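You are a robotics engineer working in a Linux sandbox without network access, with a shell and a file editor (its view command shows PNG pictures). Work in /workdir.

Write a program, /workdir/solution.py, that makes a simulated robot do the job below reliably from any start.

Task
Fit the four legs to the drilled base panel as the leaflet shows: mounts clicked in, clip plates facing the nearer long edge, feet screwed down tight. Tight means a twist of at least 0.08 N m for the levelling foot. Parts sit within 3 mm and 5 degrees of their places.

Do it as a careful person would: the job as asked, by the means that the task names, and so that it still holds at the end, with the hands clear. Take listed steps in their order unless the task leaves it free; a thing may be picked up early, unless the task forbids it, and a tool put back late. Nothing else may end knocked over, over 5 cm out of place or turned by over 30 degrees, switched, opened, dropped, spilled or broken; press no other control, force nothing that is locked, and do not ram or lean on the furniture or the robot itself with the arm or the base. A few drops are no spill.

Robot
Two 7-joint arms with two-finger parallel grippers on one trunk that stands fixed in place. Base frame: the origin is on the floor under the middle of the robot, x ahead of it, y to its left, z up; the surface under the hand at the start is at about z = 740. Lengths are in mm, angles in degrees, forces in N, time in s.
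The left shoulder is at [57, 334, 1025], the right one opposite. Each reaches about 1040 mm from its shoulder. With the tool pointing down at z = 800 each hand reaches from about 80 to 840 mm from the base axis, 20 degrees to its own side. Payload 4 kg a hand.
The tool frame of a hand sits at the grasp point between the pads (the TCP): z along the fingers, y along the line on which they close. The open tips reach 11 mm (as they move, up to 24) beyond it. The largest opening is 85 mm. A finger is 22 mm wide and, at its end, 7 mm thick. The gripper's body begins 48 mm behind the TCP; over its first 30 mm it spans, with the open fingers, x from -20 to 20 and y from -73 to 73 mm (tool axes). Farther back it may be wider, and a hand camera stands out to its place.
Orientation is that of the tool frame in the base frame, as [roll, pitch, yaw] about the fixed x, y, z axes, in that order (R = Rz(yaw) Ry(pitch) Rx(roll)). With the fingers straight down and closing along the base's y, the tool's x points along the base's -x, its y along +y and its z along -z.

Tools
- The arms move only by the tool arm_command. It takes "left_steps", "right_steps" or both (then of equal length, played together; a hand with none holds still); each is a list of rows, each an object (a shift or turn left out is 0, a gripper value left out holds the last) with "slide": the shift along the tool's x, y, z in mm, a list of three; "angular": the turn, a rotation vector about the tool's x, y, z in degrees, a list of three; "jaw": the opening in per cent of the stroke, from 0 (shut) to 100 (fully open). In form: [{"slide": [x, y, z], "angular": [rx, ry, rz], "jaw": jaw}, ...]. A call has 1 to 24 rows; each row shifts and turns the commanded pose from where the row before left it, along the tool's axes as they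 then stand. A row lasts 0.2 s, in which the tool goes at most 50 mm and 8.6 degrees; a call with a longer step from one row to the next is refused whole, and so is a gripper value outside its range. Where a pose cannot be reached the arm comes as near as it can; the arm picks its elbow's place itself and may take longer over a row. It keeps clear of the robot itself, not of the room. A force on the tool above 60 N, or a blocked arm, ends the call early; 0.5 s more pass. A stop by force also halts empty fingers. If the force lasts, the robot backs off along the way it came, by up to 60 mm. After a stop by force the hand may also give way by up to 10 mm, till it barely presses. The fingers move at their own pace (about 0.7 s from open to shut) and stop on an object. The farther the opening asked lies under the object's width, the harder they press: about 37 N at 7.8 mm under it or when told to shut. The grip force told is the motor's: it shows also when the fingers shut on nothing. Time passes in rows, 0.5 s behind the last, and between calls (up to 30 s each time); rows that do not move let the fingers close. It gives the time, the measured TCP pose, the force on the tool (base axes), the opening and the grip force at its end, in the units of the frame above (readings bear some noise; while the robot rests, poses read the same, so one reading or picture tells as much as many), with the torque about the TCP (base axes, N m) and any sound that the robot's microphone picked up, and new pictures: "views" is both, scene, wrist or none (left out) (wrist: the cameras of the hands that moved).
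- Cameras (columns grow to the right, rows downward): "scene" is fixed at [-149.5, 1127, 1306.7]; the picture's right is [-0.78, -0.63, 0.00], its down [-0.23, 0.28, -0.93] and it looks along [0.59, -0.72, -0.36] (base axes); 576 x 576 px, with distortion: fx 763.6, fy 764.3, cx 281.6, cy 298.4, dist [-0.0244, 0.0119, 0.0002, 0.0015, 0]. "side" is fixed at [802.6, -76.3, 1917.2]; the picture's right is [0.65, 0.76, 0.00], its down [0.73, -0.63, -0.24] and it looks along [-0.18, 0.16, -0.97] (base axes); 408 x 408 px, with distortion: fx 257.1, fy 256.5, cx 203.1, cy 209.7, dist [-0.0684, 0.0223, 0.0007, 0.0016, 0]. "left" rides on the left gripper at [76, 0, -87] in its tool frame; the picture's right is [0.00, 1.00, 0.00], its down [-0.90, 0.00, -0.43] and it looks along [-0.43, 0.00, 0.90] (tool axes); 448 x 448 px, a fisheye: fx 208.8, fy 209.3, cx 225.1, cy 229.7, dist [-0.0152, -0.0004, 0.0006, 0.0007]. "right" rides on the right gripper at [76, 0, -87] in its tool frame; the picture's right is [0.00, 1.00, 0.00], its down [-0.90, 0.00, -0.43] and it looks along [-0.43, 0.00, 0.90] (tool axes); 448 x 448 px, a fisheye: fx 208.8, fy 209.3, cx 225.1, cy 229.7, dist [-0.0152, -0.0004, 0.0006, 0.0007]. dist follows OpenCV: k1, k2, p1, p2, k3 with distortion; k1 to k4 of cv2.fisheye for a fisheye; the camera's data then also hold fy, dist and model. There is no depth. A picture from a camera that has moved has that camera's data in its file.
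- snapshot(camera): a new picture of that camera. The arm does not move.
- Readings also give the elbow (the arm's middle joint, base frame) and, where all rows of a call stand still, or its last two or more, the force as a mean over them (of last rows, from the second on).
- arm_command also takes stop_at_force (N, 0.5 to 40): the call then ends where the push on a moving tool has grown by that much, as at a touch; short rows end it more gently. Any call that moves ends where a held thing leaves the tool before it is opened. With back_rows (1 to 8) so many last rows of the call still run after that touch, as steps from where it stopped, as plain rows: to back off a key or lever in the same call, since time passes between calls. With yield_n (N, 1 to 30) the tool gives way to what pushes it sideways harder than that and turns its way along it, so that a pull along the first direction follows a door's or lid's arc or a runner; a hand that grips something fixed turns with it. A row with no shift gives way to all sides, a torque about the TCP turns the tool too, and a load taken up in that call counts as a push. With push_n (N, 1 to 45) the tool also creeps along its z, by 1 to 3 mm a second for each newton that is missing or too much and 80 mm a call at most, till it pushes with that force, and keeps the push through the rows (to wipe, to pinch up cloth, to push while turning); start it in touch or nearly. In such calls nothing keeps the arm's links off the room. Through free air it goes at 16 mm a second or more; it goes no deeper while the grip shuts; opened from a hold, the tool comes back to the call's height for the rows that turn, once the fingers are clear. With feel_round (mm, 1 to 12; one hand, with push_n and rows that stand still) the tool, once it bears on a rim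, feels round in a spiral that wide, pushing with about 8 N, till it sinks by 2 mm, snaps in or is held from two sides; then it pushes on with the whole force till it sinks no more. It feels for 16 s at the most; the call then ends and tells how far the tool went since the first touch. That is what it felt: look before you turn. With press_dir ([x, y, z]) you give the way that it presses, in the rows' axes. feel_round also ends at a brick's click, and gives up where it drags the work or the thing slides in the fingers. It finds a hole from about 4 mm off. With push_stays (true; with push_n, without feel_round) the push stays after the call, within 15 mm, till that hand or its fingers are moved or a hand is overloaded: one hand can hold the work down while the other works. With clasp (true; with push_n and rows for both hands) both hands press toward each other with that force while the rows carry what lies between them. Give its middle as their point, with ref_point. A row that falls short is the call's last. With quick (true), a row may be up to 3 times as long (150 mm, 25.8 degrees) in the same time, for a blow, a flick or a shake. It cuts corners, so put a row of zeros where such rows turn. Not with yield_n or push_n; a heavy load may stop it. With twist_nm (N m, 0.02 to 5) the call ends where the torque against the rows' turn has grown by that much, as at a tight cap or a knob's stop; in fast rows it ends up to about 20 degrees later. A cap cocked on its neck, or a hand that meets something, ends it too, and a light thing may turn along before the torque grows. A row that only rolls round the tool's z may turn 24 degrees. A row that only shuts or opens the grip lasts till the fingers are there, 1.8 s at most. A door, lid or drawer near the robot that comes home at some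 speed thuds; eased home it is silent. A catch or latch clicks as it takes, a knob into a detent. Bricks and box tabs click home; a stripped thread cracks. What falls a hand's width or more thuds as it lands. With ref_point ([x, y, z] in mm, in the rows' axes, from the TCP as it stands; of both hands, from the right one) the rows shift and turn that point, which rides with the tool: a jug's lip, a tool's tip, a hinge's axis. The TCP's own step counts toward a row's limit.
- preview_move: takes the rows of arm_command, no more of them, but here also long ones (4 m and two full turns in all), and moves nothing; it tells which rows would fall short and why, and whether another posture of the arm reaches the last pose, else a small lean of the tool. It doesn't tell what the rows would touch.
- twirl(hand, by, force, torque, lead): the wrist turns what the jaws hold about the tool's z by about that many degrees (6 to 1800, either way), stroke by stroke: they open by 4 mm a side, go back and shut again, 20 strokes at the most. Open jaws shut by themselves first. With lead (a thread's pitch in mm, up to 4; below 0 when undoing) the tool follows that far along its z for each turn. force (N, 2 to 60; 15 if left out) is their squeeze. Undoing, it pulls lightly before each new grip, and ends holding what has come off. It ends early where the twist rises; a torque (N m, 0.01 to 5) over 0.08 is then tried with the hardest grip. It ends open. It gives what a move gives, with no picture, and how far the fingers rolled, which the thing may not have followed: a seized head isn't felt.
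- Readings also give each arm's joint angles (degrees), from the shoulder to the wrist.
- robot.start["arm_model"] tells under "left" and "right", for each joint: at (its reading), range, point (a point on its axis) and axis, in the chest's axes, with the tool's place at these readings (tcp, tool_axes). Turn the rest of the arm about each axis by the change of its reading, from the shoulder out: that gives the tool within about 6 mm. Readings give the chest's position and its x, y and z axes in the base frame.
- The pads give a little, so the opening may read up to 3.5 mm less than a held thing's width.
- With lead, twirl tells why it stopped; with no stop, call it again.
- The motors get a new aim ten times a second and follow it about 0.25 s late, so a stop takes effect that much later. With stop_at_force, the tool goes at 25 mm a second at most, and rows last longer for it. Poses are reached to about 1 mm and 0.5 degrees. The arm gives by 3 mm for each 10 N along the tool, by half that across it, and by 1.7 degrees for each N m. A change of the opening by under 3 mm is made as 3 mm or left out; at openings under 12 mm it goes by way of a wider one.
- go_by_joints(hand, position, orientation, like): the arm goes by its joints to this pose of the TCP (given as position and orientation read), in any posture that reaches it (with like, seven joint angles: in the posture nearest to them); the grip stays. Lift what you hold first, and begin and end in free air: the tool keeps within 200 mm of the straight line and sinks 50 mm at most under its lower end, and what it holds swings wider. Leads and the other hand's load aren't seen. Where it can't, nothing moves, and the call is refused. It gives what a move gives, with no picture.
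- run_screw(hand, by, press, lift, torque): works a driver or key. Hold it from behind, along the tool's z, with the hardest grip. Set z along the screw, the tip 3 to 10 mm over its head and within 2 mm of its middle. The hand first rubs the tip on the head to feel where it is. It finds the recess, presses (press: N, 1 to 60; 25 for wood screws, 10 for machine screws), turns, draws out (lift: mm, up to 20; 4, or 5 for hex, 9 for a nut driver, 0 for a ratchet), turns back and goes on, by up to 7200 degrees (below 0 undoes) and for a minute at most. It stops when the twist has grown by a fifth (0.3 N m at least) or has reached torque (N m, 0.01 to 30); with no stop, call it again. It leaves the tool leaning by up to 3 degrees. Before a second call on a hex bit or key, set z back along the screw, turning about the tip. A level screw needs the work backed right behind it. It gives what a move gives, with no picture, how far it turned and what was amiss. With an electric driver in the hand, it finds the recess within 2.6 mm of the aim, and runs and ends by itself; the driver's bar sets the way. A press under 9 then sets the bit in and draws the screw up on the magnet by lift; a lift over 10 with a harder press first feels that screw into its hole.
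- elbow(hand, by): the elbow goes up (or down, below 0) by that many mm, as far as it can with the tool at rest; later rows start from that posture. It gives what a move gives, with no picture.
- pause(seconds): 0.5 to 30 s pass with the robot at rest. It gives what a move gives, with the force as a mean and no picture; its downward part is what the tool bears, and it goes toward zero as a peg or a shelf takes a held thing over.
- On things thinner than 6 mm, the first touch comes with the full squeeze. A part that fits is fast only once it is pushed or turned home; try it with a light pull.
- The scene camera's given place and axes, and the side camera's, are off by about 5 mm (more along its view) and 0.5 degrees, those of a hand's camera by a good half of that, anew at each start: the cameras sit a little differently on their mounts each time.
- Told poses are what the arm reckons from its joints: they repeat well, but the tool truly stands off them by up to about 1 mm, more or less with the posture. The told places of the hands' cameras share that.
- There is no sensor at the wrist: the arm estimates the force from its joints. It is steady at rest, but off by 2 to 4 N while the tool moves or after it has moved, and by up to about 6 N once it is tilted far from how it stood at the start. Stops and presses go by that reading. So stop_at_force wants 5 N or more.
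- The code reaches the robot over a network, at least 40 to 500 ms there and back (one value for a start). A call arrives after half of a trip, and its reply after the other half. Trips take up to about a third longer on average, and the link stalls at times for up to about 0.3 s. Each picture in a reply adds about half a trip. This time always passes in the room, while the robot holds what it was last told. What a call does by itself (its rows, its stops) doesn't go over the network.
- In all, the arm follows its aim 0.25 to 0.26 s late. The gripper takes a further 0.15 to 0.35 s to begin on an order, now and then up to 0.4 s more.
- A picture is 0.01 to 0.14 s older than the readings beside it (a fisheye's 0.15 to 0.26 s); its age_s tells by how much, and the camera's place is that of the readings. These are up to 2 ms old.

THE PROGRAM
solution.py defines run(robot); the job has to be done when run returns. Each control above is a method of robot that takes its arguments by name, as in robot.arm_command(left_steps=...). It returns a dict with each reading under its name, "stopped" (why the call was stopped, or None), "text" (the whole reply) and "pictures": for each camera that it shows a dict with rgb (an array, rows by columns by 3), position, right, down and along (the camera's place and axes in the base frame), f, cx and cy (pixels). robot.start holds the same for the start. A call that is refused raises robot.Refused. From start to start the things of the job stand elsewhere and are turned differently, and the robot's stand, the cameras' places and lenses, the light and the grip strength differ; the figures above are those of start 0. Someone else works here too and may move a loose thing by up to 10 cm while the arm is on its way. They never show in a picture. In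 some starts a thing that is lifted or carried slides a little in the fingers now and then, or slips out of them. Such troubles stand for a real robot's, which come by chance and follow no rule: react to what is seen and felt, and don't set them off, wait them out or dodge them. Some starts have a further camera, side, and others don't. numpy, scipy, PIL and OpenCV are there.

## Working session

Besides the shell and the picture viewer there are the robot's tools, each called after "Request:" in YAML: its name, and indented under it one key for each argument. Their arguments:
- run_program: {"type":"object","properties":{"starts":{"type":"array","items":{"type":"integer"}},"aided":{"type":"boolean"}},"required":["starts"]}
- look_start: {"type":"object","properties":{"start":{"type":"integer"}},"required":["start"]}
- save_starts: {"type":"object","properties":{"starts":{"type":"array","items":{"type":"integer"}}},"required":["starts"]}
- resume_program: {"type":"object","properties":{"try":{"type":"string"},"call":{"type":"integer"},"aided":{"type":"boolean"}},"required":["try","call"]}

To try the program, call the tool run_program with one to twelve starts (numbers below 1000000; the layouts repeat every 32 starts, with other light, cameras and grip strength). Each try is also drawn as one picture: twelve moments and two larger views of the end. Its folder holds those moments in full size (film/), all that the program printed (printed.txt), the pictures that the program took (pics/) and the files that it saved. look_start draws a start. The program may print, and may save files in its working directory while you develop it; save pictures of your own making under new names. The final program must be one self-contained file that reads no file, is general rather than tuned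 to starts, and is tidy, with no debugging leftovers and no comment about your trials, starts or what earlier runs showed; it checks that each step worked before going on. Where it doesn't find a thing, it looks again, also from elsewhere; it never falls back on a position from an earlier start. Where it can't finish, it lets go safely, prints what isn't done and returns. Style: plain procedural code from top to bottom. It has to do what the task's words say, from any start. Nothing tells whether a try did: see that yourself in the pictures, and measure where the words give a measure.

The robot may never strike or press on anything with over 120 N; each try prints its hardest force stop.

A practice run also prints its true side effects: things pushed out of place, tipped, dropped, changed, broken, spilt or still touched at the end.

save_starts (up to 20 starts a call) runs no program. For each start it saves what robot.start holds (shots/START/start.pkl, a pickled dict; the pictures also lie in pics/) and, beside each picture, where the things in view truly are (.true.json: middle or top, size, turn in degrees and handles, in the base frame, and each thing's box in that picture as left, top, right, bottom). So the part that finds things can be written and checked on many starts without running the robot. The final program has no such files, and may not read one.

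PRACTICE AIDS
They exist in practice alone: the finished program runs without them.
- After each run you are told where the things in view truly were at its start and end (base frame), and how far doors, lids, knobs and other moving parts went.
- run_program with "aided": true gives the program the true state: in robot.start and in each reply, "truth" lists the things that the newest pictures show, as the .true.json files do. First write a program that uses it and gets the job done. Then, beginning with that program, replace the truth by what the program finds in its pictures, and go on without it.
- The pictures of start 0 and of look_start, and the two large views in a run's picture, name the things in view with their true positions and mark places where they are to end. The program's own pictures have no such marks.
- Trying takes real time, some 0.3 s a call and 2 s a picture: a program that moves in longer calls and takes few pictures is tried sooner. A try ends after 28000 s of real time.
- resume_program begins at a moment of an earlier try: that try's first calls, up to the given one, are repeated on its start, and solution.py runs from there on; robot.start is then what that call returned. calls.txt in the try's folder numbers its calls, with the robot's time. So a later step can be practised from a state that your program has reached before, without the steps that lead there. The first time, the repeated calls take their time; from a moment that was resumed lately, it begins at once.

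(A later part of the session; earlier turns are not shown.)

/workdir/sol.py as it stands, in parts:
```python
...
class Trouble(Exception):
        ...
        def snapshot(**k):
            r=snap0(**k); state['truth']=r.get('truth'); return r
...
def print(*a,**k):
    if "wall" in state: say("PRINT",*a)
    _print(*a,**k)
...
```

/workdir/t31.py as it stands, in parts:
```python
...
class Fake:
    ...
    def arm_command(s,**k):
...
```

```bash
cd /workdir && cat > solution.py <<'E'
import numpy as np
def run(robot):
    for hand in ('left','right'):
        z=lambda rows: robot.arm_command(**{hand+'_steps':rows})[hand+'_ft_torque'][2]
        def rep(tag,v): print(hand,tag,np.round(v,2).tolist(),'mean %.3f sd %.3f'%(np.mean(v),np.std(v)))
        rep('rest',[z([{}]) for _ in range(16)])
        z([{'angular':[0,0,-20]}]*3+[{}]*2)
        rep('rest after back',[z([{}]) for _ in range(16)])
        rep('steps',[z([{'angular':[0,0,1]},{},{}]) for _ in range(24)])
        rep('rest after on',[z([{}]) for _ in range(16)])
        z([{'angular':[0,0,20]}]*3+[{}]*2)
        rep('rest after on',[z([{}]) for _ in range(16)])
        rep('steps',[z([{'angular':[0,0,1]},{},{}]) for _ in range(24)])
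        rep('pause',[robot.pause(seconds=1)[hand+'_ft_torque'][2] for _ in range(16)])
        print(robot.pause(seconds=1)['text'])
E
```

```text
(no output)
```

Request:
run_program:
  starts: [1001]
  aided: true

```text
start 1001: the program ran to its end; ended at 348 s after 262 calls; force stops 0; side effects: none; picture: runs/033_start1001/film.png
truly, at the start (base frame, mm): leg tube middle [682.0, 357.0, 782.0], turned -87.0 degrees; kickboard clip middle [491.0, 446.0, 748.0], turned 72.0 degrees; leg tube middle [439.0, -498.0, 782.0], turned -14.0 degrees; kickboard clip middle [502.0, -400.0, 748.0], turned -96.0 degrees; leg tube middle [705.0, 274.0, 782.0], turned 34.0 degrees; kickboard clip middle [574.0, 419.0, 748.0], turned 86.0 degrees; leg tube middle [734.0, -388.0, 782.0], turned 71.0 degrees; kickboard clip middle [612.0, -376.0, 748.0], turned 100.0 degrees; leg mount middle [451.0, 312.0, 757.0], turned -83.0 degrees; levelling foot middle [785.0, 489.0, 755.0], turned -170.0 degrees; leg mount middle [463.0, -289.0, 757.0], turned -85.0 degrees; levelling foot middle [597.0, -290.0, 755.0], turned 105.0 degrees; leg mount middle [598.0, 321.0, 757.0], turned -171.0 degrees; levelling foot middle [830.0, 367.0, 755.0], turned 91.0 degrees; leg mount middle [640.0, -464.0, 757.0], turned 133.0 degrees; levelling foot middle [524.0, -485.0, 755.0], turned -97.0 degrees
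truly, at the end (base frame, mm): leg tube middle [682.0, 357.0, 782.0], turned -87.0 degrees; kickboard clip middle [491.0, 446.0, 748.0], turned 72.0 degrees; leg tube middle [439.0, -498.0, 782.0], turned -14.0 degrees; kickboard clip middle [502.0, -400.0, 748.0], turned -96.0 degrees; leg tube middle [705.0, 274.0, 782.0], turned 34.0 degrees; kickboard clip middle [574.0, 419.0, 748.0], turned 86.0 degrees; leg tube middle [734.0, -388.0, 782.0], turned 71.0 degrees; kickboard clip middle [612.0, -376.0, 748.0], turned 100.0 degrees; leg mount middle [451.0, 312.0, 757.0], turned -83.0 degrees; levelling foot middle [785.0, 489.0, 755.0], turned -170.0 degrees; leg mount middle [463.0, -289.0, 757.0], turned -85.0 degrees; levelling foot middle [597.0, -290.0, 755.0], turned 105.0 degrees; leg mount middle [598.0, 321.0, 757.0], turned -171.0 degrees; levelling foot middle [830.0, 367.0, 755.0], turned 91.0 degrees; leg mount middle [640.0, -464.0, 757.0], turned 133.0 degrees; levelling foot middle [524.0, -485.0, 755.0], turned -97.0 degrees
5, 0.57, 1.83]
left_ft_torque: [-0.18, -0.05, 0.03]
left_finger_gap: 85.0
left_finger_force: 0.0
left_joint angles: [-14.9, 45.4, -71.0, 79.8, 42.5, 84.0, 173.5]
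left_elbow: [342.9, 414.9, 1325.0]
right_position: [502.6, -205.8, 1008.6]
right_orientation: [180.0, 0.0, -180.0]
right_wrist_force: [-0.9, -0.2, 0.4]
right_mean force: [-0.85, -0.25, 0.38]
right_ft_torque: [0.1, -0.16, 0.03]
right_finger_gap: 85.0
right_finger_force: 0.0
right_joint angles: [-18.1, 32.8, -56.2, 84.0, 27.4, 77.9, 140.3]
right_elbow: [269.9, -406.9, 1382.0]
chest position: [0.0, -0.1, 1024.9]
chest axes: [[1.0, 0.0, 0.0], [0.0, 1.0, 0.0], [0.0, 0.0, 1.0]]
right rest [0.05, 0.04, 0.04, 0.04, 0.04, 0.04, 0.04, 0.04, 0.05, 0.05, 0.06, 0.05, 0.06, 0.07, 0.05, 0.06] mean 0.049 sd 0.009
right rest after back [-0.05, -0.07, -0.06, -0.08, -0.07, -0.09, -0.07, -0.08, -0.08, -0.06, -0.09, -0.07, -0.08, -0.06, -0.09, -0.09] mean -0.074 sd 0.012
right steps [0.0, -0.09, -0.04, -0.03, -0.01, -0.01, -0.06, -0.1, -0.01, 0.03, 0.0, 0.02, -0.03, 0.01, 0.02, 0.04, -0.03, 0.04, -0.05, -0.04, -0.04, -0.08, -0.03, 0.02] mean -0.020 sd 0.038
right rest after on [0.01, 0.02, 0.01, 0.0, 0.03, 0.03, -0.01, 0.01, 0.01, 0.01, 0.03, 0.03, 0.01, 0.04, 0.02, 0.03] mean 0.018 sd 0.013
right rest after on [-0.06, -0.05, -0.06, -0.04, -0.04, -0.05, -0.02, -0.03, -0.03, -0.05, -0.04, -0.03, -0.05, -0.03, -0.04, -0.03] mean -0.041 sd 0.011
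right steps [-0.05, 0.0, 0.05, 0.06, -0.05, 0.0, -0.04, 0.05, 0.0, 0.01, -0.07, -0.14, 0.0, 0.06, 0.01, -0.01, -0.05, 0.07, 0.08, -0.05, -0.05, -0.02, -0.03, 0.03] mean -0.006 sd 0.052
right pause [0.02, 0.01, 0.02, 0.0, 0.02, 0.02, 0.04, 0.03, 0.02, 0.03, 0.04, 0.02, 0.02, 0.04, 0.03, 0.04] mean 0.025 sd 0.011
time: 347.7
left_position: [520.7, 156.9, 986.8]
left_orientation: [-179.9, 0.1, 132.1]
left_wrist_force: [-0.6, -0.1, 1.8]
left_mean force: [-0.58, -0.12, 1.81]
left_ft_torque: [-0.14, -0.04, -0.04]
left_finger_gap: 85.0
left_finger_force: 0.1
left_joint angles: [-14.9, 45.4, -71.0, 79.8, 42.5, 84.0, 173.5]
left_elbow: [343.1, 415.0, 1325.1]
right_position: [502.6, -206.2, 1008.3]
right_orientation: [-179.8, 0.0, 132.2]
right_wrist_force: [0.5, 1.2, 0.6]
right_mean force: [0.47, 1.27, 0.54]
right_ft_torque: [-0.32, 0.17, 0.04]
right_finger_gap: 85.0
right_finger_force: 0.1
right_joint angles: [-13.1, 29.3, -45.9, 84.1, 21.3, 75.8, 97.8]
right_elbow: [255.0, -382.9, 1393.8]
chest position: [0.0, -0.1, 1024.9]
chest axes: [[1.0, 0.0, 0.0], [0.0, 1.0, 0.0], [0.0, 0.0, 1.0]]
```

```bash
cd /workdir && head -8 runs/033_start1001/printed.txt
```

```text
left rest [-0.01, -0.02, -0.01, 0.0, 0.0, 0.0, -0.01, -0.02, -0.01, 0.0, -0.02, -0.02, 0.0, -0.01, -0.02, 0.0] mean -0.009 sd 0.008
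left rest after back [0.0, 0.01, 0.01, 0.01, 0.01, -0.01, 0.03, 0.02, 0.01, 0.01, 0.01, 0.01, 0.03, -0.01, 0.01, 0.02] mean 0.011 sd 0.011
left steps [-0.04, 0.08, -0.04, -0.06, 0.02, 0.09, 0.02, 0.03, 0.03, 0.05, 0.12, 0.14, 0.24, 0.13, 0.16, 0.0, 0.07, 0.11, 0.22, 0.05, 0.06, 0.02, 0.03, -0.09] mean 0.060 sd 0.080
left rest after on [-0.08, -0.09, -0.09, -0.08, -0.09, -0.08, -0.07, -0.09, -0.09, -0.07, -0.08, -0.08, -0.09, -0.09, -0.09, -0.08] mean -0.084 sd 0.007
left rest after on [0.1, 0.13, 0.12, 0.11, 0.12, 0.1, 0.11, 0.12, 0.13, 0.14, 0.13, 0.12, 0.14, 0.11, 0.14, 0.15] mean 0.123 sd 0.014
left steps [0.03, 0.03, -0.06, -0.13, -0.04, 0.08, -0.06, 0.07, 0.11, -0.01, 0.0, 0.03, 0.13, 0.05, 0.12, 0.17, 0.14, -0.02, -0.03, 0.15, 0.12, 0.02, 0.04, 0.04] mean 0.041 sd 0.075
left pause [0.01, 0.04, 0.04, 0.03, 0.03, 0.03, 0.05, 0.03, 0.04, 0.02, 0.02, 0.03, 0.04, 0.01, 0.04, 0.03] mean 0.031 sd 0.011
time: 174.1
```

```bash
cd /workdir && grep -E "^(start|twirl|jaw|tw|open|up)|\[69[0-9].0, 1[78][0-9]" runs/029_start1001/printed.txt | cut -c1-150
```

```text
start 1148.1 pos [693.8, 179.5, 875.1] [-179.9, 0.3, -74.4] F [-1.9, 0.1, 8.5] T [0.1, 0.09, 0.09] gap 53.5 39.0 stop None
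       {'name': 'leg tube', 'centre': [693.0, 180.0, 804.0], 'size': [34.0, 34.0, 85.0], 'yaw': 179.0, 'tilt': 0, 'foot_top_z': [761.0, 846.0]}
       {'name': 'kickboard clip', 'centre': [699.0, 180.0, 789.0], 'size': [46.0, 49.0, 16.0], 'yaw': 90.0, 'tilt': 0, 'foot_top_z': [781.0, 797.0]}
       {'name': 'leg mount', 'centre': [693.0, 180.0, 764.0], 'size': [70.0, 52.0, 34.0], 'yaw': 90.0, 'tilt': 0, 'foot_top_z': [747.0, 781.0]}
       {'name': 'levelling foot', 'centre': [693.0, 180.0, 859.0], 'size': [54.0, 54.0, 30.0], 'yaw': -31.0, 'tilt': 0, 'foot_top_z': [844.0, 874.0]}
twirl 1208.9 pos [693.5, 179.9, 872.6] [-179.8, 0.2, -75.1] F [-1.2, 0.0, 1.1] T [-0.1, -0.11, -0.02] gap 66.5 0.0 stop None
       {'name': 'leg tube', 'centre': [692.0, 180.0, 804.0], 'size': [34.0, 34.0, 85.0], 'yaw': 178.0, 'tilt': 0, 'foot_top_z': [761.0, 846.0]}
       {'name': 'kickboard clip', 'centre': [699.0, 180.0, 789.0], 'size': [46.0, 49.0, 16.0], 'yaw': 89.0, 'tilt': 0, 'foot_top_z': [781.0, 797.0]}
       {'name': 'leg mount', 'centre': [693.0, 180.0, 764.0], 'size': [70.0, 52.0, 34.0], 'yaw': 90.0, 'tilt': 0, 'foot_top_z': [747.0, 781.0]}
       {'name': 'levelling foot', 'centre': [693.0, 180.0, 851.0], 'size': [54.0, 54.0, 30.0], 'yaw': -32.0, 'tilt': 0, 'foot_top_z': [836.0, 866.0]}
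twirl 1262.3 pos [693.8, 180.1, 868.5] [-178.9, 0.1, -7.9] F [-0.3, -0.2, 1.3] T [0.06, -0.01, -0.02] gap 67.2 0.0 stop the twist at the wrist rose to
       {'name': 'leg tube', 'centre': [693.0, 180.0, 804.0], 'size': [34.0, 34.0, 85.0], 'yaw': 180.0, 'tilt': 0, 'foot_top_z': [761.0, 846.0]}
       {'name': 'kickboard clip', 'centre': [699.0, 180.0, 789.0], 'size': [46.0, 49.0, 16.0], 'yaw': 89.0, 'tilt': 0, 'foot_top_z': [781.0, 797.0]}
       {'name': 'leg mount', 'centre': [693.0, 180.0, 764.0], 'size': [70.0, 52.0, 34.0], 'yaw': 90.0, 'tilt': 0, 'foot_top_z': [747.0, 781.0]}
       {'name': 'levelling foot', 'centre': [693.0, 180.0, 845.0], 'size': [54.0, 54.0, 30.0], 'yaw': 155.0, 'tilt': 0, 'foot_top_z': [830.0, 860.0]}
jaw 1264.5 pos [693.8, 180.1, 868.7] [-178.9, 0.1, -7.9] F [-0.3, -0.1, 1.6] T [0.03, 0.0, -0.02] gap 53.9 16.9 stop None
tw 1266.2 pos [693.7, 179.9, 868.7] [-178.9, 0.1, -9.8] F [-0.1, -0.9, 0.6] T [0.03, -0.02, 0.0] gap 53.9 16.8 stop None
tw 1267.8 pos [693.7, 179.9, 868.7] [-178.9, 0.1, -11.4] F [0.4, -0.8, 0.9] T [0.12, -0.04, 0.21] gap 53.9 17.0 stop None
tw 1269.5 pos [693.7, 179.8, 868.7] [-178.9, 0.1, -13.4] F [0.8, 0.3, 1.3] T [0.02, 0.1, 0.19] gap 53.9 16.8 stop None
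tw 1271.1 pos [693.7, 179.8, 868.7] [-178.9, 0.1, -15.4] F [0.0, -0.5, 1.4] T [-0.02, -0.09, 0.24] gap 53.9 17.0 stop None
tw 1272.8 pos [693.8, 179.8, 868.6] [-178.9, 0.1, -16.8] F [0.0, -1.9, -0.1] T [0.04, -0.11, 0.4] gap 53.9 17.6 stop None
       {'name': 'leg tube', 'centre': [693.0, 180.0, 804.0], 'size': [34.0, 34.0, 85.0], 'yaw': 176.0, 'tilt': 0, 'foot_top_z': [761.0, 846.0]}
       {'name': 'kickboard clip', 'centre': [699.0, 180.0, 789.0], 'size': [46.0, 49.0, 16.0], 'yaw': 89.0, 'tilt': 0, 'foot_top_z': [781.0, 797.0]}
       {'name': 'leg mount', 'centre': [693.0, 180.0, 764.0], 'size': [70.0, 52.0, 34.0], 'yaw': 90.0, 'tilt': 0, 'foot_top_z': [747.0, 781.0]}
       {'name': 'levelling foot', 'centre': [693.0, 180.0, 845.0], 'size': [54.0, 54.0, 30.0], 'yaw': 146.0, 'tilt': 0, 'foot_top_z': [830.0, 860.0]}
open 1274.8 pos [693.8, 179.8, 868.8] [-178.9, 0.1, -17.8] F [-0.5, 0.0, 0.1] T [-0.08, -0.2, 0.04] gap 63.7 0.0 stop None
       {'name': 'leg tube', 'centre': [693.0, 180.0, 804.0], 'size': [34.0, 34.0, 85.0], 'yaw': 178.0, 'tilt': 0, 'foot_top_z': [761.0, 846.0]}
       {'name': 'kickboard clip', 'centre': [699.0, 180.0, 789.0], 'size': [46.0, 49.0, 16.0], 'yaw': 89.0, 'tilt': 0, 'foot_top_z': [781.0, 797.0]}
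       {'name': 'leg mount', 'centre': [693.0, 180.0, 764.0], 'size': [70.0, 52.0, 34.0], 'yaw': 90.0, 'tilt': 0, 'foot_top_z': [747.0, 781.0]}
       {'name': 'levelling foot', 'centre': [693.0, 180.0, 845.0], 'size': [54.0, 54.0, 30.0], 'yaw': 148.0, 'tilt': 0, 'foot_top_z': [830.0, 860.0]}
up 1277.0 pos [693.2, 178.9, 913.7] [-178.9, 0.0, -17.8] F [-0.5, 0.3, 1.1] T [-0.09, 0.01, 0.07] gap 63.7 0.1 stop None
       {'name': 'leg tube', 'centre': [693.0, 180.0, 804.0], 'size': [34.0, 34.0, 85.0], 'yaw': 178.0, 'tilt': 0, 'foot_top_z': [761.0, 846.0]}
       {'name': 'kickboard clip', 'centre': [699.0, 180.0, 789.0], 'size': [46.0, 49.0, 16.0], 'yaw': 89.0, 'tilt': 0, 'foot_top_z': [781.0, 797.0]}
       {'name': 'leg mount', 'centre': [693.0, 180.0, 764.0], 'size': [70.0, 52.0, 34.0], 'yaw': 90.0, 'tilt': 0, 'foot_top_z': [747.0, 781.0]}
       {'name': 'levelling foot', 'centre': [693.0, 180.0, 845.0], 'size': [54.0, 54.0, 30.0], 'yaw': 148.0, 'tilt': 0, 'foot_top_z': [830.0, 860.0]}
```

```bash
cd /workdir && cat > solution.py <<'E'
import numpy as np
def truth(robot):
    r = robot.snapshot(camera='scene')
    out=[]
    for t in r.get('truth', []):
        if abs(t['centre'][0]-693)<9 and abs(t['centre'][1]-180)<9 and t['name'] in ('leg tube','levelling foot'):
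            out.append((t['name'][:5], t['centre'][2], t['yaw']))
    return out
def show(robot, tag, r):
    print(tag, 'yaw', r['left_orientation'][2], 'z', r['left_position'][2], 'F', r['left_wrist_force'], 'Tz', r['left_ft_torque'][2], r['stopped'], truth(robot))
def run(robot):
    show(robot,'start', robot.start)
    for by in (720, 470):
        r = robot.twirl(hand='left', by=by, force=7, torque=0.08, lead=4)
        show(robot,'twirl', r)
    print(r['text'])
    r = robot.arm_command(left_steps=[{'jaw': 51/0.85}]); show(robot,'jaw', r)
    slack = r['left_ft_torque'][2]
    for i in range(40):
        s = 4 if i < 8 else 2
        r = robot.arm_command(left_steps=[{'angular':[0,0,s], 'slide':[0,0,s/90]}]+[{}]*2); show(robot,'on', r)
        if r['left_ft_torque'][2]-slack > 0.4: break
    for i in range(14):
        r = robot.arm_command(left_steps=[{'angular':[0,0,-2]}]+[{}]*2); show(robot,'back', r)
    for i in range(40):
        r = robot.arm_command(left_steps=[{'angular':[0,0,1]}]+[{}]*2); show(robot,'on', r)
        if r['left_ft_torque'][2]-slack > 0.4: break
    r = robot.arm_command(left_steps=[{'jaw': 63/0.85}]); show(robot,'open', r)
E
```

```text
(no output)
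```

Request:
resume_program:
  try: "028_start1001"
  call: 431
  aided: true

```text
start 1001: the program ran to its end; ended at 1439 s after 197 calls; force stops 0; side effects: none; picture: runs/034_start1001/film.png
truly, at the start (base frame, mm): leg tube middle [682.0, 357.0, 782.0], turned -87.0 degrees; kickboard clip middle [491.0, 446.0, 748.0], turned 72.0 degrees; leg tube middle [439.0, -498.0, 782.0], turned -14.0 degrees; kickboard clip middle [502.0, -400.0, 748.0], turned -96.0 degrees; leg tube middle [705.0, 274.0, 782.0], turned 34.0 degrees; kickboard clip middle [574.0, 419.0, 748.0], turned 86.0 degrees; leg tube middle [734.0, -388.0, 782.0], turned 71.0 degrees; kickboard clip middle [612.0, -376.0, 748.0], turned 100.0 degrees; leg mount middle [451.0, 312.0, 757.0], turned -83.0 degrees; levelling foot middle [785.0, 489.0, 755.0], turned -170.0 degrees; leg mount middle [463.0, -289.0, 757.0], turned -85.0 degrees; levelling foot middle [597.0, -290.0, 755.0], turned 105.0 degrees; leg mount middle [598.0, 321.0, 757.0], turned -171.0 degrees; levelling foot middle [830.0, 367.0, 755.0], turned 91.0 degrees; leg mount middle [640.0, -464.0, 757.0], turned 133.0 degrees; levelling foot middle [524.0, -485.0, 755.0], turned -97.0 degrees
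truly, at the end (base frame, mm): leg tube middle [692.0, 180.0, 804.0], turned -180.0 degrees; kickboard clip middle [699.0, 180.0, 789.0], turned 85.0 degrees; leg tube middle [517.0, -130.0, 804.0], turned 91.0 degrees; kickboard clip middle [511.0, -130.0, 789.0], turned -90.0 degrees; leg tube middle [516.0, 180.0, 804.0], turned 88.0 degrees; kickboard clip middle [510.0, 180.0, 789.0], turned -90.0 degrees; leg tube middle [693.0, -130.0, 804.0], turned 180.0 degrees; kickboard clip middle [700.0, -130.0, 789.0], turned 90.0 degrees; leg mount middle [693.0, 180.0, 764.0], turned 90.0 degrees; levelling foot middle [516.0, 180.0, 845.0], turned -126.0 degrees; leg mount middle [693.0, -130.0, 764.0], turned -90.0 degrees; levelling foot middle [597.0, -290.0, 755.0], turned 105.0 degrees; leg mount middle [517.0, 180.0, 764.0], turned 90.0 degrees; levelling foot middle [692.0, 180.0, 846.0], turned -179.0 degrees; leg mount middle [517.0, -130.0, 764.0], turned 90.0 degrees; levelling foot middle [524.0, -485.0, 755.0], turned -97.0 degrees
08 None [('leg t', 805.0, -180.0)]
on yaw 153.6 z 868.6 F [1.4, -3.3, 8.7] Tz 0.07 None [('leg t', 805.0, -180.0)]
on yaw 153.0 z 868.6 F [1.5, -4.4, 9.1] Tz 0.03 None [('leg t', 805.0, -180.0)]
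on yaw 151.9 z 868.6 F [1.8, -3.2, 9.4] Tz 0.04 None [('leg t', 805.0, -180.0)]
on yaw 150.7 z 868.6 F [1.1, -2.2, 9.0] Tz -0.03 None [('leg t', 805.0, -180.0)]
on yaw 149.6 z 868.6 F [1.5, -3.1, 8.9] Tz 0.11 None [('leg t', 805.0, -180.0)]
on yaw 148.6 z 868.5 F [1.7, -3.7, 9.7] Tz 0.02 None [('leg t', 805.0, -180.0)]
on yaw 148.1 z 868.5 F [2.4, -2.6, 9.6] Tz 0.13 None [('leg t', 805.0, -180.0)]
on yaw 146.9 z 868.5 F [-0.3, -2.4, 9.9] Tz 0.09 None [('leg t', 805.0, -180.0)]
on yaw 145.8 z 868.5 F [-0.2, -3.1, 10.0] Tz 0.11 None [('leg t', 805.0, -180.0)]
on yaw 144.8 z 868.5 F [1.2, -4.0, 9.0] Tz 0.18 None [('leg t', 805.0, -180.0)]
on yaw 143.6 z 868.5 F [-0.1, -3.5, 9.0] Tz 0.19 None [('leg t', 805.0, -180.0)]
on yaw 142.7 z 868.5 F [0.2, -2.2, 8.9] Tz 0.09 None [('leg t', 805.0, -180.0)]
on yaw 141.7 z 868.4 F [0.7, -2.4, 8.7] Tz 0.16 None [('leg t', 805.0, -180.0)]
on yaw 140.7 z 868.3 F [0.3, -2.2, 9.2] Tz 0.12 None [('leg t', 805.0, -180.0)]
on yaw 139.8 z 868.3 F [0.3, -1.4, 9.9] Tz 0.06 None [('leg t', 805.0, -180.0)]
on yaw 138.8 z 868.3 F [0.3, -3.2, 9.8] Tz 0.14 None [('leg t', 805.0, -180.0), ('level', 847.0, -177.0)]
on yaw 137.9 z 868.3 F [0.5, -2.2, 9.9] Tz 0.21 None [('leg t', 805.0, -180.0)]
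on yaw 137.9 z 868.3 F [1.5, -2.3, 9.5] Tz 0.13 None [('leg t', 805.0, -180.0)]
on yaw 137.9 z 868.4 F [1.2, -2.9, 9.4] Tz 0.12 None [('leg t', 805.0, -180.0)]
on yaw 137.4 z 868.4 F [1.5, -3.2, 8.6] Tz 0.19 None [('leg t', 805.0, -180.0)]
on yaw 137.4 z 868.4 F [2.0, -2.7, 8.6] Tz 0.18 None [('leg t', 805.0, -180.0)]
on yaw 137.3 z 868.5 F [1.9, -3.6, 8.7] Tz 0.11 None [('leg t', 805.0, -180.0)]
on yaw 137.3 z 868.5 F [1.1, -3.5, 10.2] Tz 0.13 None [('leg t', 805.0, -180.0)]
on yaw 137.3 z 868.5 F [1.8, -3.4, 9.7] Tz 0.12 None [('leg t', 805.0, -180.0)]
on yaw 137.1 z 868.5 F [1.8, -2.4, 10.8] Tz 0.16 None [('leg t', 805.0, -180.0)]
on yaw 137.1 z 868.5 F [3.2, -3.2, 9.4] Tz 0.11 None [('leg t', 805.0, -180.0)]
on yaw 136.4 z 868.4 F [3.5, -3.5, 10.7] Tz 0.04 None [('leg t', 805.0, -180.0)]
on yaw 136.4 z 868.4 F [3.4, -3.6, 10.8] Tz 0.03 None [('leg t', 805.0, -179.0)]
on yaw 136.3 z 868.4 F [3.5, -3.2, 10.8] Tz -0.01 None [('leg t', 805.0, -179.0)]
open yaw 136.3 z 868.6 F [-1.2, 0.4, 0.9] Tz 0.12 None [('leg t', 804.0, -180.0), ('level', 846.0, -179.0)]
```

```bash
cd /workdir; cat runs/034_start1001/printed.txt | cut -c1-170
```

```text
start yaw -74.4 z 875.1 F [-1.9, 0.1, 8.5] Tz 0.09 None [('leg t', 804.0, 179.0), ('level', 859.0, -31.0)]
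twirl yaw -75.1 z 872.6 F [-1.2, 0.0, 1.1] Tz -0.02 None [('leg t', 804.0, 178.0), ('level', 851.0, -32.0)]
twirl yaw 174.9 z 868.7 F [-1.2, 0.5, 1.5] Tz 0.15 None [('leg t', 804.0, 179.0), ('level', 846.0, -141.0)]
time: 1244.5
left_position: [693.3, 179.3, 868.7]
left_orientation: [-179.5, 0.4, 174.9]
left_wrist_force: [-1.2, 0.5, 1.5]
left_mean force: [-1.16, 0.44, 1.5]
left_ft_torque: [-0.11, -0.01, 0.15]
left_finger_gap: 66.5
left_finger_force: 0.0
left_joint angles: [1.3, 59.4, -34.2, 49.6, 29.4, 77.2, 157.9]
left_elbow: [421.0, 328.0, 1242.0]
right_position: [414.8, -415.7, 989.1]
right_orientation: [179.9, -0.3, 46.6]
right_wrist_force: [1.3, -0.1, 0.7]
right_mean force: [1.27, -0.05, 0.62]
right_ft_torque: [0.0, 0.29, 0.05]
right_finger_gap: 85.0
right_finger_force: 0.1
right_joint angles: [-29.6, 12.3, -18.9, 104.6, 4.1, 63.6, 55.9]
right_elbow: [133.1, -378.0, 1436.0]
chest position: [0.0, -0.1, 1024.9]
chest axes: [[1.0, 0.0, 0.0], [0.0, 1.0, 0.0], [0.0, 0.0, 1.0]]
fingers rolled: 470.0
strokes: 4
jaw yaw 174.9 z 868.9 F [-1.2, 0.5, 1.7] Tz 0.11 None [('leg t', 804.0, 179.0), ('level', 846.0, -141.0)]
on yaw 170.8 z 868.8 F [1.1, -0.3, 1.0] Tz 0.06 None [('leg t', 804.0, 178.0), ('level', 846.0, -145.0)]
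on yaw 167.1 z 868.8 F [-0.4, -0.3, 0.9] Tz 0.17 None [('leg t', 804.0, 178.0), ('level', 846.0, -149.0)]
on yaw 163.0 z 868.7 F [0.2, -0.3, 1.1] Tz 0.1 None [('leg t', 804.0, 178.0), ('level', 846.0, -153.0)]
on yaw 159.0 z 868.7 F [-0.4, -0.1, 1.6] Tz 0.15 None [('leg t', 804.0, 178.0), ('level', 846.0, -157.0)]
on yaw 155.0 z 868.6 F [0.5, -0.8, 2.2] Tz 0.08 None [('leg t', 804.0, 178.0), ('level', 846.0, -161.0)]
on yaw 150.8 z 868.5 F [0.2, 0.6, 0.6] Tz 0.08 None [('leg t', 804.0, 179.0), ('level', 846.0, -165.0)]
on yaw 147.0 z 868.4 F [-0.6, -0.7, 1.3] Tz 0.03 None [('leg t', 804.0, 179.0), ('level', 846.0, -169.0)]
on yaw 143.0 z 868.3 F [-1.6, -1.4, 0.4] Tz 0.2 None [('leg t', 804.0, 179.0), ('level', 846.0, -173.0)]
on yaw 141.8 z 868.6 F [-2.0, -1.1, 0.6] Tz 0.05 None [('leg t', 804.0, 179.0), ('level', 846.0, -174.0)]
on yaw 141.4 z 868.2 F [-0.5, -0.5, 0.2] Tz 0.1 None [('leg t', 804.0, -180.0), ('level', 846.0, -175.0)]
on yaw 141.4 z 868.1 F [-0.5, -0.5, 0.2] Tz 0.11 None [('leg t', 804.0, -180.0), ('level', 846.0, -175.0)]
on yaw 140.9 z 868.0 F [0.2, -0.3, 1.0] Tz 0.09 None [('leg t', 804.0, 180.0), ('level', 846.0, -175.0)]
on yaw 140.9 z 868.3 F [-0.1, -0.6, 1.6] Tz 0.11 None [('leg t', 804.0, 180.0), ('level', 846.0, -175.0)]
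on yaw 140.9 z 868.3 F [-0.3, -0.6, 1.6] Tz 0.11 None [('leg t', 804.0, 180.0), ('level', 846.0, -175.0)]
on yaw 140.5 z 868.3 F [0.0, -1.0, 0.8] Tz -0.03 None [('leg t', 804.0, -180.0), ('level', 846.0, -175.0)]
on yaw 140.5 z 868.4 F [0.9, -0.7, 0.5] Tz 0.03 None [('leg t', 804.0, -180.0), ('level', 846.0, -175.0)]
on yaw 140.5 z 868.3 F [0.7, -0.4, 0.4] Tz 0.0 None [('leg t', 804.0, -180.0), ('level', 846.0, -175.0)]
on yaw 140.0 z 868.3 F [0.5, -0.9, 3.5] Tz 0.11 None [('leg t', 804.0, 180.0), ('level', 846.0, -176.0)]
on yaw 140.0 z 868.1 F [0.3, -0.8, 3.8] Tz 0.11 None [('leg t', 804.0, 180.0), ('level', 846.0, -176.0)]
on yaw 140.0 z 868.1 F [0.1, -0.7, 3.8] Tz 0.1 None [('leg t', 804.0, 180.0), ('level', 846.0, -176.0)]
on yaw 140.0 z 868.1 F [1.0, -1.6, 3.8] Tz -0.02 None [('leg t', 804.0, -180.0), ('level', 846.0, -176.0)]
on yaw 139.5 z 868.1 F [1.5, -1.9, 3.3] Tz 0.1 None [('leg t', 804.0, -180.0), ('level', 846.0, -176.0)]
on yaw 139.5 z 868.4 F [1.3, -1.7, 3.3] Tz 0.06 None [('leg t', 804.0, -180.0), ('level', 846.0, -176.0)]
on yaw 139.5 z 868.4 F [1.3, -2.6, 4.8] Tz 0.1 None [('leg t', 804.0, -180.0), ('level', 846.0, -176.0)]
on yaw 139.5 z 868.5 F [1.1, -2.5, 4.9] Tz 0.11 None [('leg t', 804.0, -180.0), ('level', 846.0, -176.0)]
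on yaw 139.0 z 868.3 F [1.3, -1.7, 4.1] Tz 0.03 None [('leg t', 804.0, -180.0), ('level', 846.0, -177.0)]
on yaw 139.0 z 868.3 F [1.2, -1.7, 4.1] Tz 0.04 None [('leg t', 804.0, -180.0), ('level', 846.0, -177.0)]
on yaw 139.0 z 868.3 F [1.2, -1.9, 4.4] Tz 0.07 None [('leg t', 804.0, -180.0), ('level', 846.0, -177.0)]
on yaw 139.0 z 868.3 F [1.1, -1.8, 4.4] Tz 0.05 None [('leg t', 804.0, -180.0), ('level', 846.0, -177.0)]
on yaw 139.0 z 868.5 F [1.1, -1.6, 5.8] Tz 0.02 None [('leg t', 804.0, -180.0), ('level', 846.0, -177.0)]
on yaw 139.0 z 868.5 F [0.9, -1.5, 5.7] Tz 0.05 None [('leg t', 804.0, -180.0), ('level', 846.0, -177.0)]
on yaw 138.4 z 868.5 F [-0.1, -1.8, 7.8] Tz 0.05 None [('leg t', 804.0, -180.0), ('level', 846.0, -177.0)]
on yaw 138.4 z 868.5 F [0.5, -2.5, 7.6] Tz 0.08 None [('leg t', 804.0, -180.0), ('level', 846.0, -177.0)]
on yaw 138.3 z 868.3 F [0.9, -2.1, 7.1] Tz 0.11 None [('leg t', 805.0, -180.0), ('level', 846.0, -177.0)]
on yaw 138.3 z 868.3 F [-0.3, -1.6, 8.6] Tz 0.06 None [('leg t', 805.0, -180.0), ('level', 846.0, -177.0)]
on yaw 138.3 z 868.3 F [1.5, -2.6, 8.5] Tz 0.13 None [('leg t', 805.0, -180.0), ('level', 846.0, -177.0)]
on yaw 138.3 z 868.5 F [1.2, -3.1, 8.5] Tz 0.12 None [('leg t', 805.0, -180.0), ('level', 846.0, -177.0)]
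on yaw 138.3 z 868.5 F [1.0, -3.0, 8.7] Tz 0.11 None [('leg t', 805.0, -180.0), ('level', 846.0, -177.0)]
on yaw 137.7 z 868.7 F [1.6, -2.8, 7.8] Tz 0.16 None [('leg t', 805.0, -180.0), ('level', 847.0, -178.0)]
on yaw 137.7 z 868.7 F [1.6, -3.0, 9.1] Tz 0.17 None [('leg t', 805.0, -180.0), ('level', 847.0, -178.0)]
back yaw 139.8 z 868.5 F [1.8, -4.3, 9.7] Tz 0.06 None [('leg t', 805.0, -180.0)]
back yaw 141.6 z 868.5 F [2.3, -3.1, 8.8] Tz 0.04 None [('leg t', 805.0, -180.0)]
back yaw 143.4 z 868.5 F [-0.1, -2.1, 9.0] Tz 0.06 None [('leg t', 805.0, -180.0)]
back yaw 145.7 z 868.6 F [0.0, -3.2, 9.2] Tz 0.13 None [('leg t', 805.0, -180.0)]
back yaw 147.7 z 868.6 F [1.5, -4.0, 9.0] Tz 0.1 None [('leg t', 805.0, -180.0)]
back yaw 149.5 z 868.6 F [0.5, -2.7, 9.5] Tz 0.01 None [('leg t', 805.0, -180.0)]
back yaw 151.5 z 868.6 F [1.6, -3.0, 9.7] Tz 0.03 None [('leg t', 805.0, -180.0)]
back yaw 153.4 z 868.6 F [1.6, -4.0, 8.8] Tz -0.01 None [('leg t', 805.0, -180.0)]
back yaw 155.5 z 868.6 F [1.3, -3.2, 8.4] Tz 0.1 None [('leg t', 805.0, -180.0)]
back yaw 157.7 z 868.7 F [1.2, -4.3, 8.3] Tz 0.1 None [('leg t', 805.0, -180.0)]
back yaw 159.6 z 868.8 F [0.7, -4.0, 8.8] Tz 0.05 None [('leg t', 805.0, -180.0)]
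back yaw 161.4 z 868.8 F [0.8, -3.1, 9.1] Tz 0.08 None [('leg t', 805.0, -180.0)]
back yaw 163.6 z 868.8 F [2.0, -4.2, 8.0] Tz -0.07 None [('leg t', 805.0, -180.0)]
back yaw 165.3 z 868.8 F [1.5, -4.5, 9.0] Tz -0.01 None [('leg t', 805.0, -180.0)]
on yaw 164.6 z 868.8 F [0.5, -3.5, 9.9] Tz 0.07 None [('leg t', 805.0, -180.0)]
on yaw 163.9 z 868.7 F [0.3, -3.8, 9.1] Tz 0.09 None [('leg t', 805.0, -180.0)]
on yaw 162.6 z 868.7 F [0.4, -4.7, 8.6] Tz 0.03 None [('leg t', 805.0, -180.0)]
on yaw 161.9 z 868.7 F [1.3, -4.8, 9.1] Tz 0.19 None [('leg t', 805.0, -180.0)]
on yaw 160.6 z 868.7 F [1.7, -4.3, 10.3] Tz 0.16 None [('leg t', 805.0, -180.0)]
on yaw 159.5 z 868.7 F [0.6, -3.5, 9.3] Tz 0.01 None [('leg t', 805.0, -180.0)]
on yaw 158.9 z 868.7 F [0.8, -3.9, 9.1] Tz -0.04 None [('leg t', 805.0, -180.0)]
on yaw 157.6 z 868.7 F [-0.4, -4.3, 8.9] Tz 0.01 None [('leg t', 805.0, -180.0)]
on yaw 157.0 z 868.6 F [-0.1, -3.8, 8.6] Tz 0.24 None [('leg t', 805.0, -180.0)]
on yaw 155.8 z 868.6 F [0.3, -4.4, 8.6] Tz 0.1 None [('leg t', 805.0, -180.0)]
on yaw 154.7 z 868.6 F [0.6, -3.3, 9.9] Tz 0.08 None [('leg t', 805.0, -180.0)]
on yaw 153.6 z 868.6 F [1.4, -3.3, 8.7] Tz 0.07 None [('leg t', 805.0, -180.0)]
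on yaw 153.0 z 868.6 F [1.5, -4.4, 9.1] Tz 0.03 None [('leg t', 805.0, -180.0)]
on yaw 151.9 z 868.6 F [1.8, -3.2, 9.4] Tz 0.04 None [('leg t', 805.0, -180.0)]
on yaw 150.7 z 868.6 F [1.1, -2.2, 9.0] Tz -0.03 None [('leg t', 805.0, -180.0)]
on yaw 149.6 z 868.6 F [1.5, -3.1, 8.9] Tz 0.11 None [('leg t', 805.0, -180.0)]
on yaw 148.6 z 868.5 F [1.7, -3.7, 9.7] Tz 0.02 None [('leg t', 805.0, -180.0)]
on yaw 148.1 z 868.5 F [2.4, -2.6, 9.6] Tz 0.13 None [('leg t', 805.0, -180.0)]
on yaw 146.9 z 868.5 F [-0.3, -2.4, 9.9] Tz 0.09 None [('leg t', 805.0, -180.0)]
on yaw 145.8 z 868.5 F [-0.2, -3.1, 10.0] Tz 0.11 None [('leg t', 805.0, -180.0)]
on yaw 144.8 z 868.5 F [1.2, -4.0, 9.0] Tz 0.18 None [('leg t', 805.0, -180.0)]
on yaw 143.6 z 868.5 F [-0.1, -3.5, 9.0] Tz 0.19 None [('leg t', 805.0, -180.0)]
on yaw 142.7 z 868.5 F [0.2, -2.2, 8.9] Tz 0.09 None [('leg t', 805.0, -180.0)]
on yaw 141.7 z 868.4 F [0.7, -2.4, 8.7] Tz 0.16 None [('leg t', 805.0, -180.0)]
on yaw 140.7 z 868.3 F [0.3, -2.2, 9.2] Tz 0.12 None [('leg t', 805.0, -180.0)]
on yaw 139.8 z 868.3 F [0.3, -1.4, 9.9] Tz 0.06 None [('leg t', 805.0, -180.0)]
on yaw 138.8 z 868.3 F [0.3, -3.2, 9.8] Tz 0.14 None [('leg t', 805.0, -180.0), ('level', 847.0, -177.0)]
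on yaw 137.9 z 868.3 F [0.5, -2.2, 9.9] Tz 0.21 None [('leg t', 805.0, -180.0)]
on yaw 137.9 z 868.3 F [1.5, -2.3, 9.5] Tz 0.13 None [('leg t', 805.0, -180.0)]
on yaw 137.9 z 868.4 F [1.2, -2.9, 9.4] Tz 0.12 None [('leg t', 805.0, -180.0)]
on yaw 137.4 z 868.4 F [1.5, -3.2, 8.6] Tz 0.19 None [('leg t', 805.0, -180.0)]
on yaw 137.4 z 868.4 F [2.0, -2.7, 8.6] Tz 0.18 None [('leg t', 805.0, -180.0)]
on yaw 137.3 z 868.5 F [1.9, -3.6, 8.7] Tz 0.11 None [('leg t', 805.0, -180.0)]
on yaw 137.3 z 868.5 F [1.1, -3.5, 10.2] Tz 0.13 None [('leg t', 805.0, -180.0)]
on yaw 137.3 z 868.5 F [1.8, -3.4, 9.7] Tz 0.12 None [('leg t', 805.0, -180.0)]
on yaw 137.1 z 868.5 F [1.8, -2.4, 10.8] Tz 0.16 None [('leg t', 805.0, -180.0)]
on yaw 137.1 z 868.5 F [3.2, -3.2, 9.4] Tz 0.11 None [('leg t', 805.0, -180.0)]
on yaw 136.4 z 868.4 F [3.5, -3.5, 10.7] Tz 0.04 None [('leg t', 805.0, -180.0)]
on yaw 136.4 z 868.4 F [3.4, -3.6, 10.8] Tz 0.03 None [('leg t', 805.0, -179.0)]
on yaw 136.3 z 868.4 F [3.5, -3.2, 10.8] Tz -0.01 None [('leg t', 805.0, -179.0)]
open yaw 136.3 z 868.6 F [-1.2, 0.4, 0.9] Tz 0.12 None [('leg t', 804.0, -180.0), ('level', 846.0, -179.0)]
```

```bash
cd /workdir && cat > solution.py <<'E'
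import numpy as np
def truth(robot):
    r = robot.snapshot(camera='scene')
    out=[]
    for t in r.get('truth', []):
        if abs(t['centre'][0]-693)<9 and abs(t['centre'][1]-180)<9 and t['name'] in ('leg tube','levelling foot'):
            out.append(int(t['yaw'])%360)
    return out
def show(robot, tag, r):
    print(tag, r['left_orientation'][2], 'Fz', r['left_wrist_force'][2], 'Tz', r['left_ft_torque'][2], r['stopped'] or '', truth(robot))
def run(robot):
    show(robot,'start', robot.start)
    for by in (720, 500):
        r = robot.twirl(hand='left', by=by, force=7, torque=0.08, lead=4)
        show(robot,'twirl', r)
    back = r['left_joint angles'][6] + 20
    r = robot.arm_command(left_steps=[{'angular':[0,0,-back/12]}]*12+[{}]*2); show(robot,'rolled', r)
    r = robot.arm_command(left_steps=[{'jaw': 51/0.85}]); show(robot,'jaw', r)
    slack = r['left_ft_torque'][2]
    for i in range(40):
        s = 2 if i < 10 else 1
        r = robot.arm_command(left_steps=[{'angular':[0,0,s], 'slide':[0,0,s/90]}]+[{}]*2); show(robot,'on', r)
        if r['left_ft_torque'][2]-slack > 0.45: break
    for i in range(14):
        r = robot.arm_command(left_steps=[{'angular':[0,0,-1.5]}]+[{}]*2); show(robot,'back', r)
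    for i in range(30):
        r = robot.arm_command(left_steps=[{'angular':[0,0,1]}]+[{}]*2); show(robot,'on', r)
        if r['left_ft_torque'][2]-slack > 0.45: break
    r = robot.arm_command(left_steps=[{'jaw': 63/0.85}]); show(robot,'open', r)
    for k in range(2):
        r = robot.twirl(hand='left', by=60, force=7, torque=0.08, lead=4)
        show(robot,'twirl', r)
E
```

```text
(no output)
```

Request:
resume_program:
  try: "028_start1001"
  call: 431
  aided: true

```text
start 1001: the program ran to its end; ended at 1435 s after 163 calls; force stops 0; side effects: none; picture: runs/035_start1001/film.png
truly, at the start (base frame, mm): leg tube middle [682.0, 357.0, 782.0], turned -87.0 degrees; kickboard clip middle [491.0, 446.0, 748.0], turned 72.0 degrees; leg tube middle [439.0, -498.0, 782.0], turned -14.0 degrees; kickboard clip middle [502.0, -400.0, 748.0], turned -96.0 degrees; leg tube middle [705.0, 274.0, 782.0], turned 34.0 degrees; kickboard clip middle [574.0, 419.0, 748.0], turned 86.0 degrees; leg tube middle [734.0, -388.0, 782.0], turned 71.0 degrees; kickboard clip middle [612.0, -376.0, 748.0], turned 100.0 degrees; leg mount middle [451.0, 312.0, 757.0], turned -83.0 degrees; levelling foot middle [785.0, 489.0, 755.0], turned -170.0 degrees; leg mount middle [463.0, -289.0, 757.0], turned -85.0 degrees; levelling foot middle [597.0, -290.0, 755.0], turned 105.0 degrees; leg mount middle [598.0, 321.0, 757.0], turned -171.0 degrees; levelling foot middle [830.0, 367.0, 755.0], turned 91.0 degrees; leg mount middle [640.0, -464.0, 757.0], turned 133.0 degrees; levelling foot middle [524.0, -485.0, 755.0], turned -97.0 degrees
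truly, at the end (base frame, mm): leg tube middle [694.0, 180.0, 804.0], turned 178.0 degrees; kickboard clip middle [700.0, 180.0, 789.0], turned 88.0 degrees; leg tube middle [516.0, -129.0, 804.0], turned 90.0 degrees; kickboard clip middle [510.0, -129.0, 789.0], turned -90.0 degrees; leg tube middle [518.0, 181.0, 804.0], turned 88.0 degrees; kickboard clip middle [511.0, 180.0, 789.0], turned -90.0 degrees; leg tube middle [692.0, -130.0, 804.0], turned 180.0 degrees; kickboard clip middle [699.0, -130.0, 789.0], turned 90.0 degrees; leg mount middle [694.0, 180.0, 764.0], turned 90.0 degrees; levelling foot middle [518.0, 181.0, 845.0], turned -126.0 degrees; leg mount middle [692.0, -130.0, 764.0], turned -90.0 degrees; levelling foot middle [597.0, -290.0, 755.0], turned 105.0 degrees; leg mount middle [518.0, 181.0, 764.0], turned 90.0 degrees; levelling foot middle [694.0, 180.0, 845.0], turned 148.0 degrees; leg mount middle [516.0, -129.0, 764.0], turned 90.0 degrees; levelling foot middle [524.0, -485.0, 755.0], turned -97.0 degrees
22  [178, 169]
on -18.7 Fz 0.7 Tz 0.12  [178, 168]
on -19.5 Fz 0.8 Tz 0.15  [178, 167]
on -20.7 Fz 1.2 Tz 0.16  [178, 166]
on -21.6 Fz 0.8 Tz 0.22  [178, 165]
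on -22.5 Fz -0.5 Tz 0.21  [178, 164]
on -23.6 Fz 1.5 Tz 0.18  [178, 163]
on -24.5 Fz 0.4 Tz 0.22  [178, 162]
on -25.5 Fz 0.4 Tz 0.18  [178, 161]
on -26.8 Fz 1.5 Tz 0.18  [178, 160]
on -27.6 Fz 0.4 Tz 0.27  [178, 159]
on -28.6 Fz -0.2 Tz 0.26  [178, 158]
on -29.6 Fz 1.2 Tz 0.19  [177, 157]
on -30.5 Fz -0.3 Tz 0.13  [178, 156]
on -31.4 Fz 0.2 Tz 0.08  [177, 155]
on -32.4 Fz 1.7 Tz 0.14  [177, 154]
on -33.5 Fz 2.5 Tz 0.35  [177, 153]
on -34.6 Fz 1.8 Tz 0.21  [177, 152]
on -35.3 Fz 1.9 Tz 0.19  [177, 151]
on -36.7 Fz 0.8 Tz 0.23  [177, 150]
on -37.6 Fz 1.3 Tz 0.22  [177, 149]
on -38.4 Fz 0.2 Tz 0.33  [177, 148]
on -39.7 Fz 0.3 Tz 0.37  [177, 147]
on -40.3 Fz -0.5 Tz 0.29  [177, 147]
on -41.2 Fz 0.3 Tz 0.38  [177, 146]
on -42.0 Fz 0.0 Tz 0.48  [176, 146]
on -43.4 Fz 1.2 Tz 0.61  [176, 146]
back -42.1 Fz 0.6 Tz 0.23  [178, 147]
back -41.0 Fz 1.1 Tz 0.01  [179, 148]
back -39.5 Fz 0.5 Tz 0.02  [180, 150]
back -37.8 Fz 0.1 Tz 0.01  [182, 151]
back -36.6 Fz 1.0 Tz -0.05  [183, 153]
back -35.3 Fz 1.5 Tz -0.02  [183, 154]
back -33.6 Fz 1.7 Tz -0.14  [183, 156]
back -32.4 Fz 0.8 Tz -0.12  [183, 157]
back -30.6 Fz 0.9 Tz -0.07  [183, 159]
back -29.3 Fz 0.5 Tz -0.02  [183, 160]
back -27.5 Fz 1.8 Tz -0.03  [183, 162]
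back -26.2 Fz 0.7 Tz 0.03  [183, 163]
back -24.5 Fz 0.8 Tz 0.0  [183, 165]
back -23.2 Fz 0.7 Tz 0.0  [183, 166]
on -23.9 Fz 1.2 Tz 0.0  [182, 165]
on -24.9 Fz 1.2 Tz 0.09  [181, 164]
on -25.8 Fz 1.7 Tz 0.05  [180, 163]
on -26.9 Fz 1.8 Tz 0.03  [179, 162]
on -27.8 Fz 0.9 Tz 0.26  [178, 161]
on -28.6 Fz 2.1 Tz 0.31  [178, 161]
on -29.7 Fz 1.4 Tz 0.26  [178, 160]
on -30.5 Fz 0.8 Tz 0.26  [178, 159]
on -31.6 Fz 1.0 Tz 0.27  [178, 158]
on -32.4 Fz 1.5 Tz 0.27  [178, 157]
on -33.7 Fz 2.4 Tz 0.28  [177, 156]
on -34.5 Fz 1.2 Tz 0.37  [177, 155]
on -35.5 Fz 1.3 Tz 0.33  [177, 154]
on -36.8 Fz 1.3 Tz 0.17  [177, 152]
on -37.6 Fz 1.7 Tz 0.24  [177, 152]
on -38.5 Fz 1.7 Tz 0.24  [177, 151]
on -39.7 Fz 1.0 Tz 0.24  [177, 150]
on -40.5 Fz 2.0 Tz 0.24  [177, 149]
on -41.5 Fz 1.0 Tz 0.24  [177, 148]
on -42.7 Fz 0.9 Tz 0.39  [177, 147]
on -43.2 Fz 1.7 Tz 0.53  [177, 146]
on -43.9 Fz 1.4 Tz 0.63  [176, 146]
open -44.9 Fz 1.3 Tz 0.16  [179, 148]
twirl -47.9 Fz 0.2 Tz 0.11 the twist at the wrist rose to the torque asked for [178, 148]
twirl -50.2 Fz 0.1 Tz 0.1 the twist at the wrist rose to the torque asked for [178, 148]
```

```bash
cd /workdir; head -45 runs/035_start1001/printed.txt | cut -c1-170
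```

```text
start -74.4 Fz 8.5 Tz 0.09  [179, 329]
twirl -74.5 Fz 0.7 Tz 0.07  [178, 330]
twirl -34.4 Fz 1.0 Tz 0.12  [179, 191]
rolled 4.0 Fz 0.8 Tz 0.12  [179, 191]
jaw 4.0 Fz 0.9 Tz 0.08  [179, 191]
on 2.1 Fz -0.1 Tz 0.05  [178, 189]
on 0.3 Fz 1.0 Tz 0.02  [178, 187]
on -1.7 Fz 0.3 Tz 0.01  [178, 185]
on -3.9 Fz 0.7 Tz 0.08  [178, 183]
on -5.9 Fz 0.2 Tz 0.06  [178, 181]
on -7.7 Fz 1.2 Tz 0.03  [178, 179]
on -9.9 Fz 0.2 Tz 0.12  [178, 177]
on -11.9 Fz 1.5 Tz 0.08  [178, 175]
on -13.7 Fz 1.1 Tz -0.01  [178, 173]
on -15.6 Fz 0.8 Tz 0.04  [178, 171]
on -16.8 Fz 0.7 Tz 0.09  [178, 170]
on -17.7 Fz 0.3 Tz 0.22  [178, 169]
on -18.7 Fz 0.7 Tz 0.12  [178, 168]
on -19.5 Fz 0.8 Tz 0.15  [178, 167]
on -20.7 Fz 1.2 Tz 0.16  [178, 166]
on -21.6 Fz 0.8 Tz 0.22  [178, 165]
on -22.5 Fz -0.5 Tz 0.21  [178, 164]
on -23.6 Fz 1.5 Tz 0.18  [178, 163]
on -24.5 Fz 0.4 Tz 0.22  [178, 162]
on -25.5 Fz 0.4 Tz 0.18  [178, 161]
on -26.8 Fz 1.5 Tz 0.18  [178, 160]
on -27.6 Fz 0.4 Tz 0.27  [178, 159]
on -28.6 Fz -0.2 Tz 0.26  [178, 158]
on -29.6 Fz 1.2 Tz 0.19  [177, 157]
on -30.5 Fz -0.3 Tz 0.13  [178, 156]
on -31.4 Fz 0.2 Tz 0.08  [177, 155]
on -32.4 Fz 1.7 Tz 0.14  [177, 154]
on -33.5 Fz 2.5 Tz 0.35  [177, 153]
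on -34.6 Fz 1.8 Tz 0.21  [177, 152]
on -35.3 Fz 1.9 Tz 0.19  [177, 151]
on -36.7 Fz 0.8 Tz 0.23  [177, 150]
on -37.6 Fz 1.3 Tz 0.22  [177, 149]
on -38.4 Fz 0.2 Tz 0.33  [177, 148]
on -39.7 Fz 0.3 Tz 0.37  [177, 147]
on -40.3 Fz -0.5 Tz 0.29  [177, 147]
on -41.2 Fz 0.3 Tz 0.38  [177, 146]
on -42.0 Fz 0.0 Tz 0.48  [176, 146]
on -43.4 Fz 1.2 Tz 0.61  [176, 146]
back -42.1 Fz 0.6 Tz 0.23  [178, 147]
back -41.0 Fz 1.1 Tz 0.01  [179, 148]
```

```bash
cd /workdir && cat > solution.py <<'E'
def show(tag, r):
    print(tag, r['time'], r['left_position'], r['left_orientation'][2], 'F', r['left_wrist_force'], 'Tz', r['left_ft_torque'][2], r['stopped'] or '', [l for l in r['text'].split('\n') if 'heard' in l])
    return 'heard' in r['text']
def run(robot):
    show('start', robot.start)
    for step in range(8):
        for k in range(3):
            if show('hold', robot.pause(seconds=8)): return
        if show('on', robot.arm_command(left_steps=[{'angular':[0,0,0.7]}]+[{}]*2)): return
E
```

```text
(no output)
```

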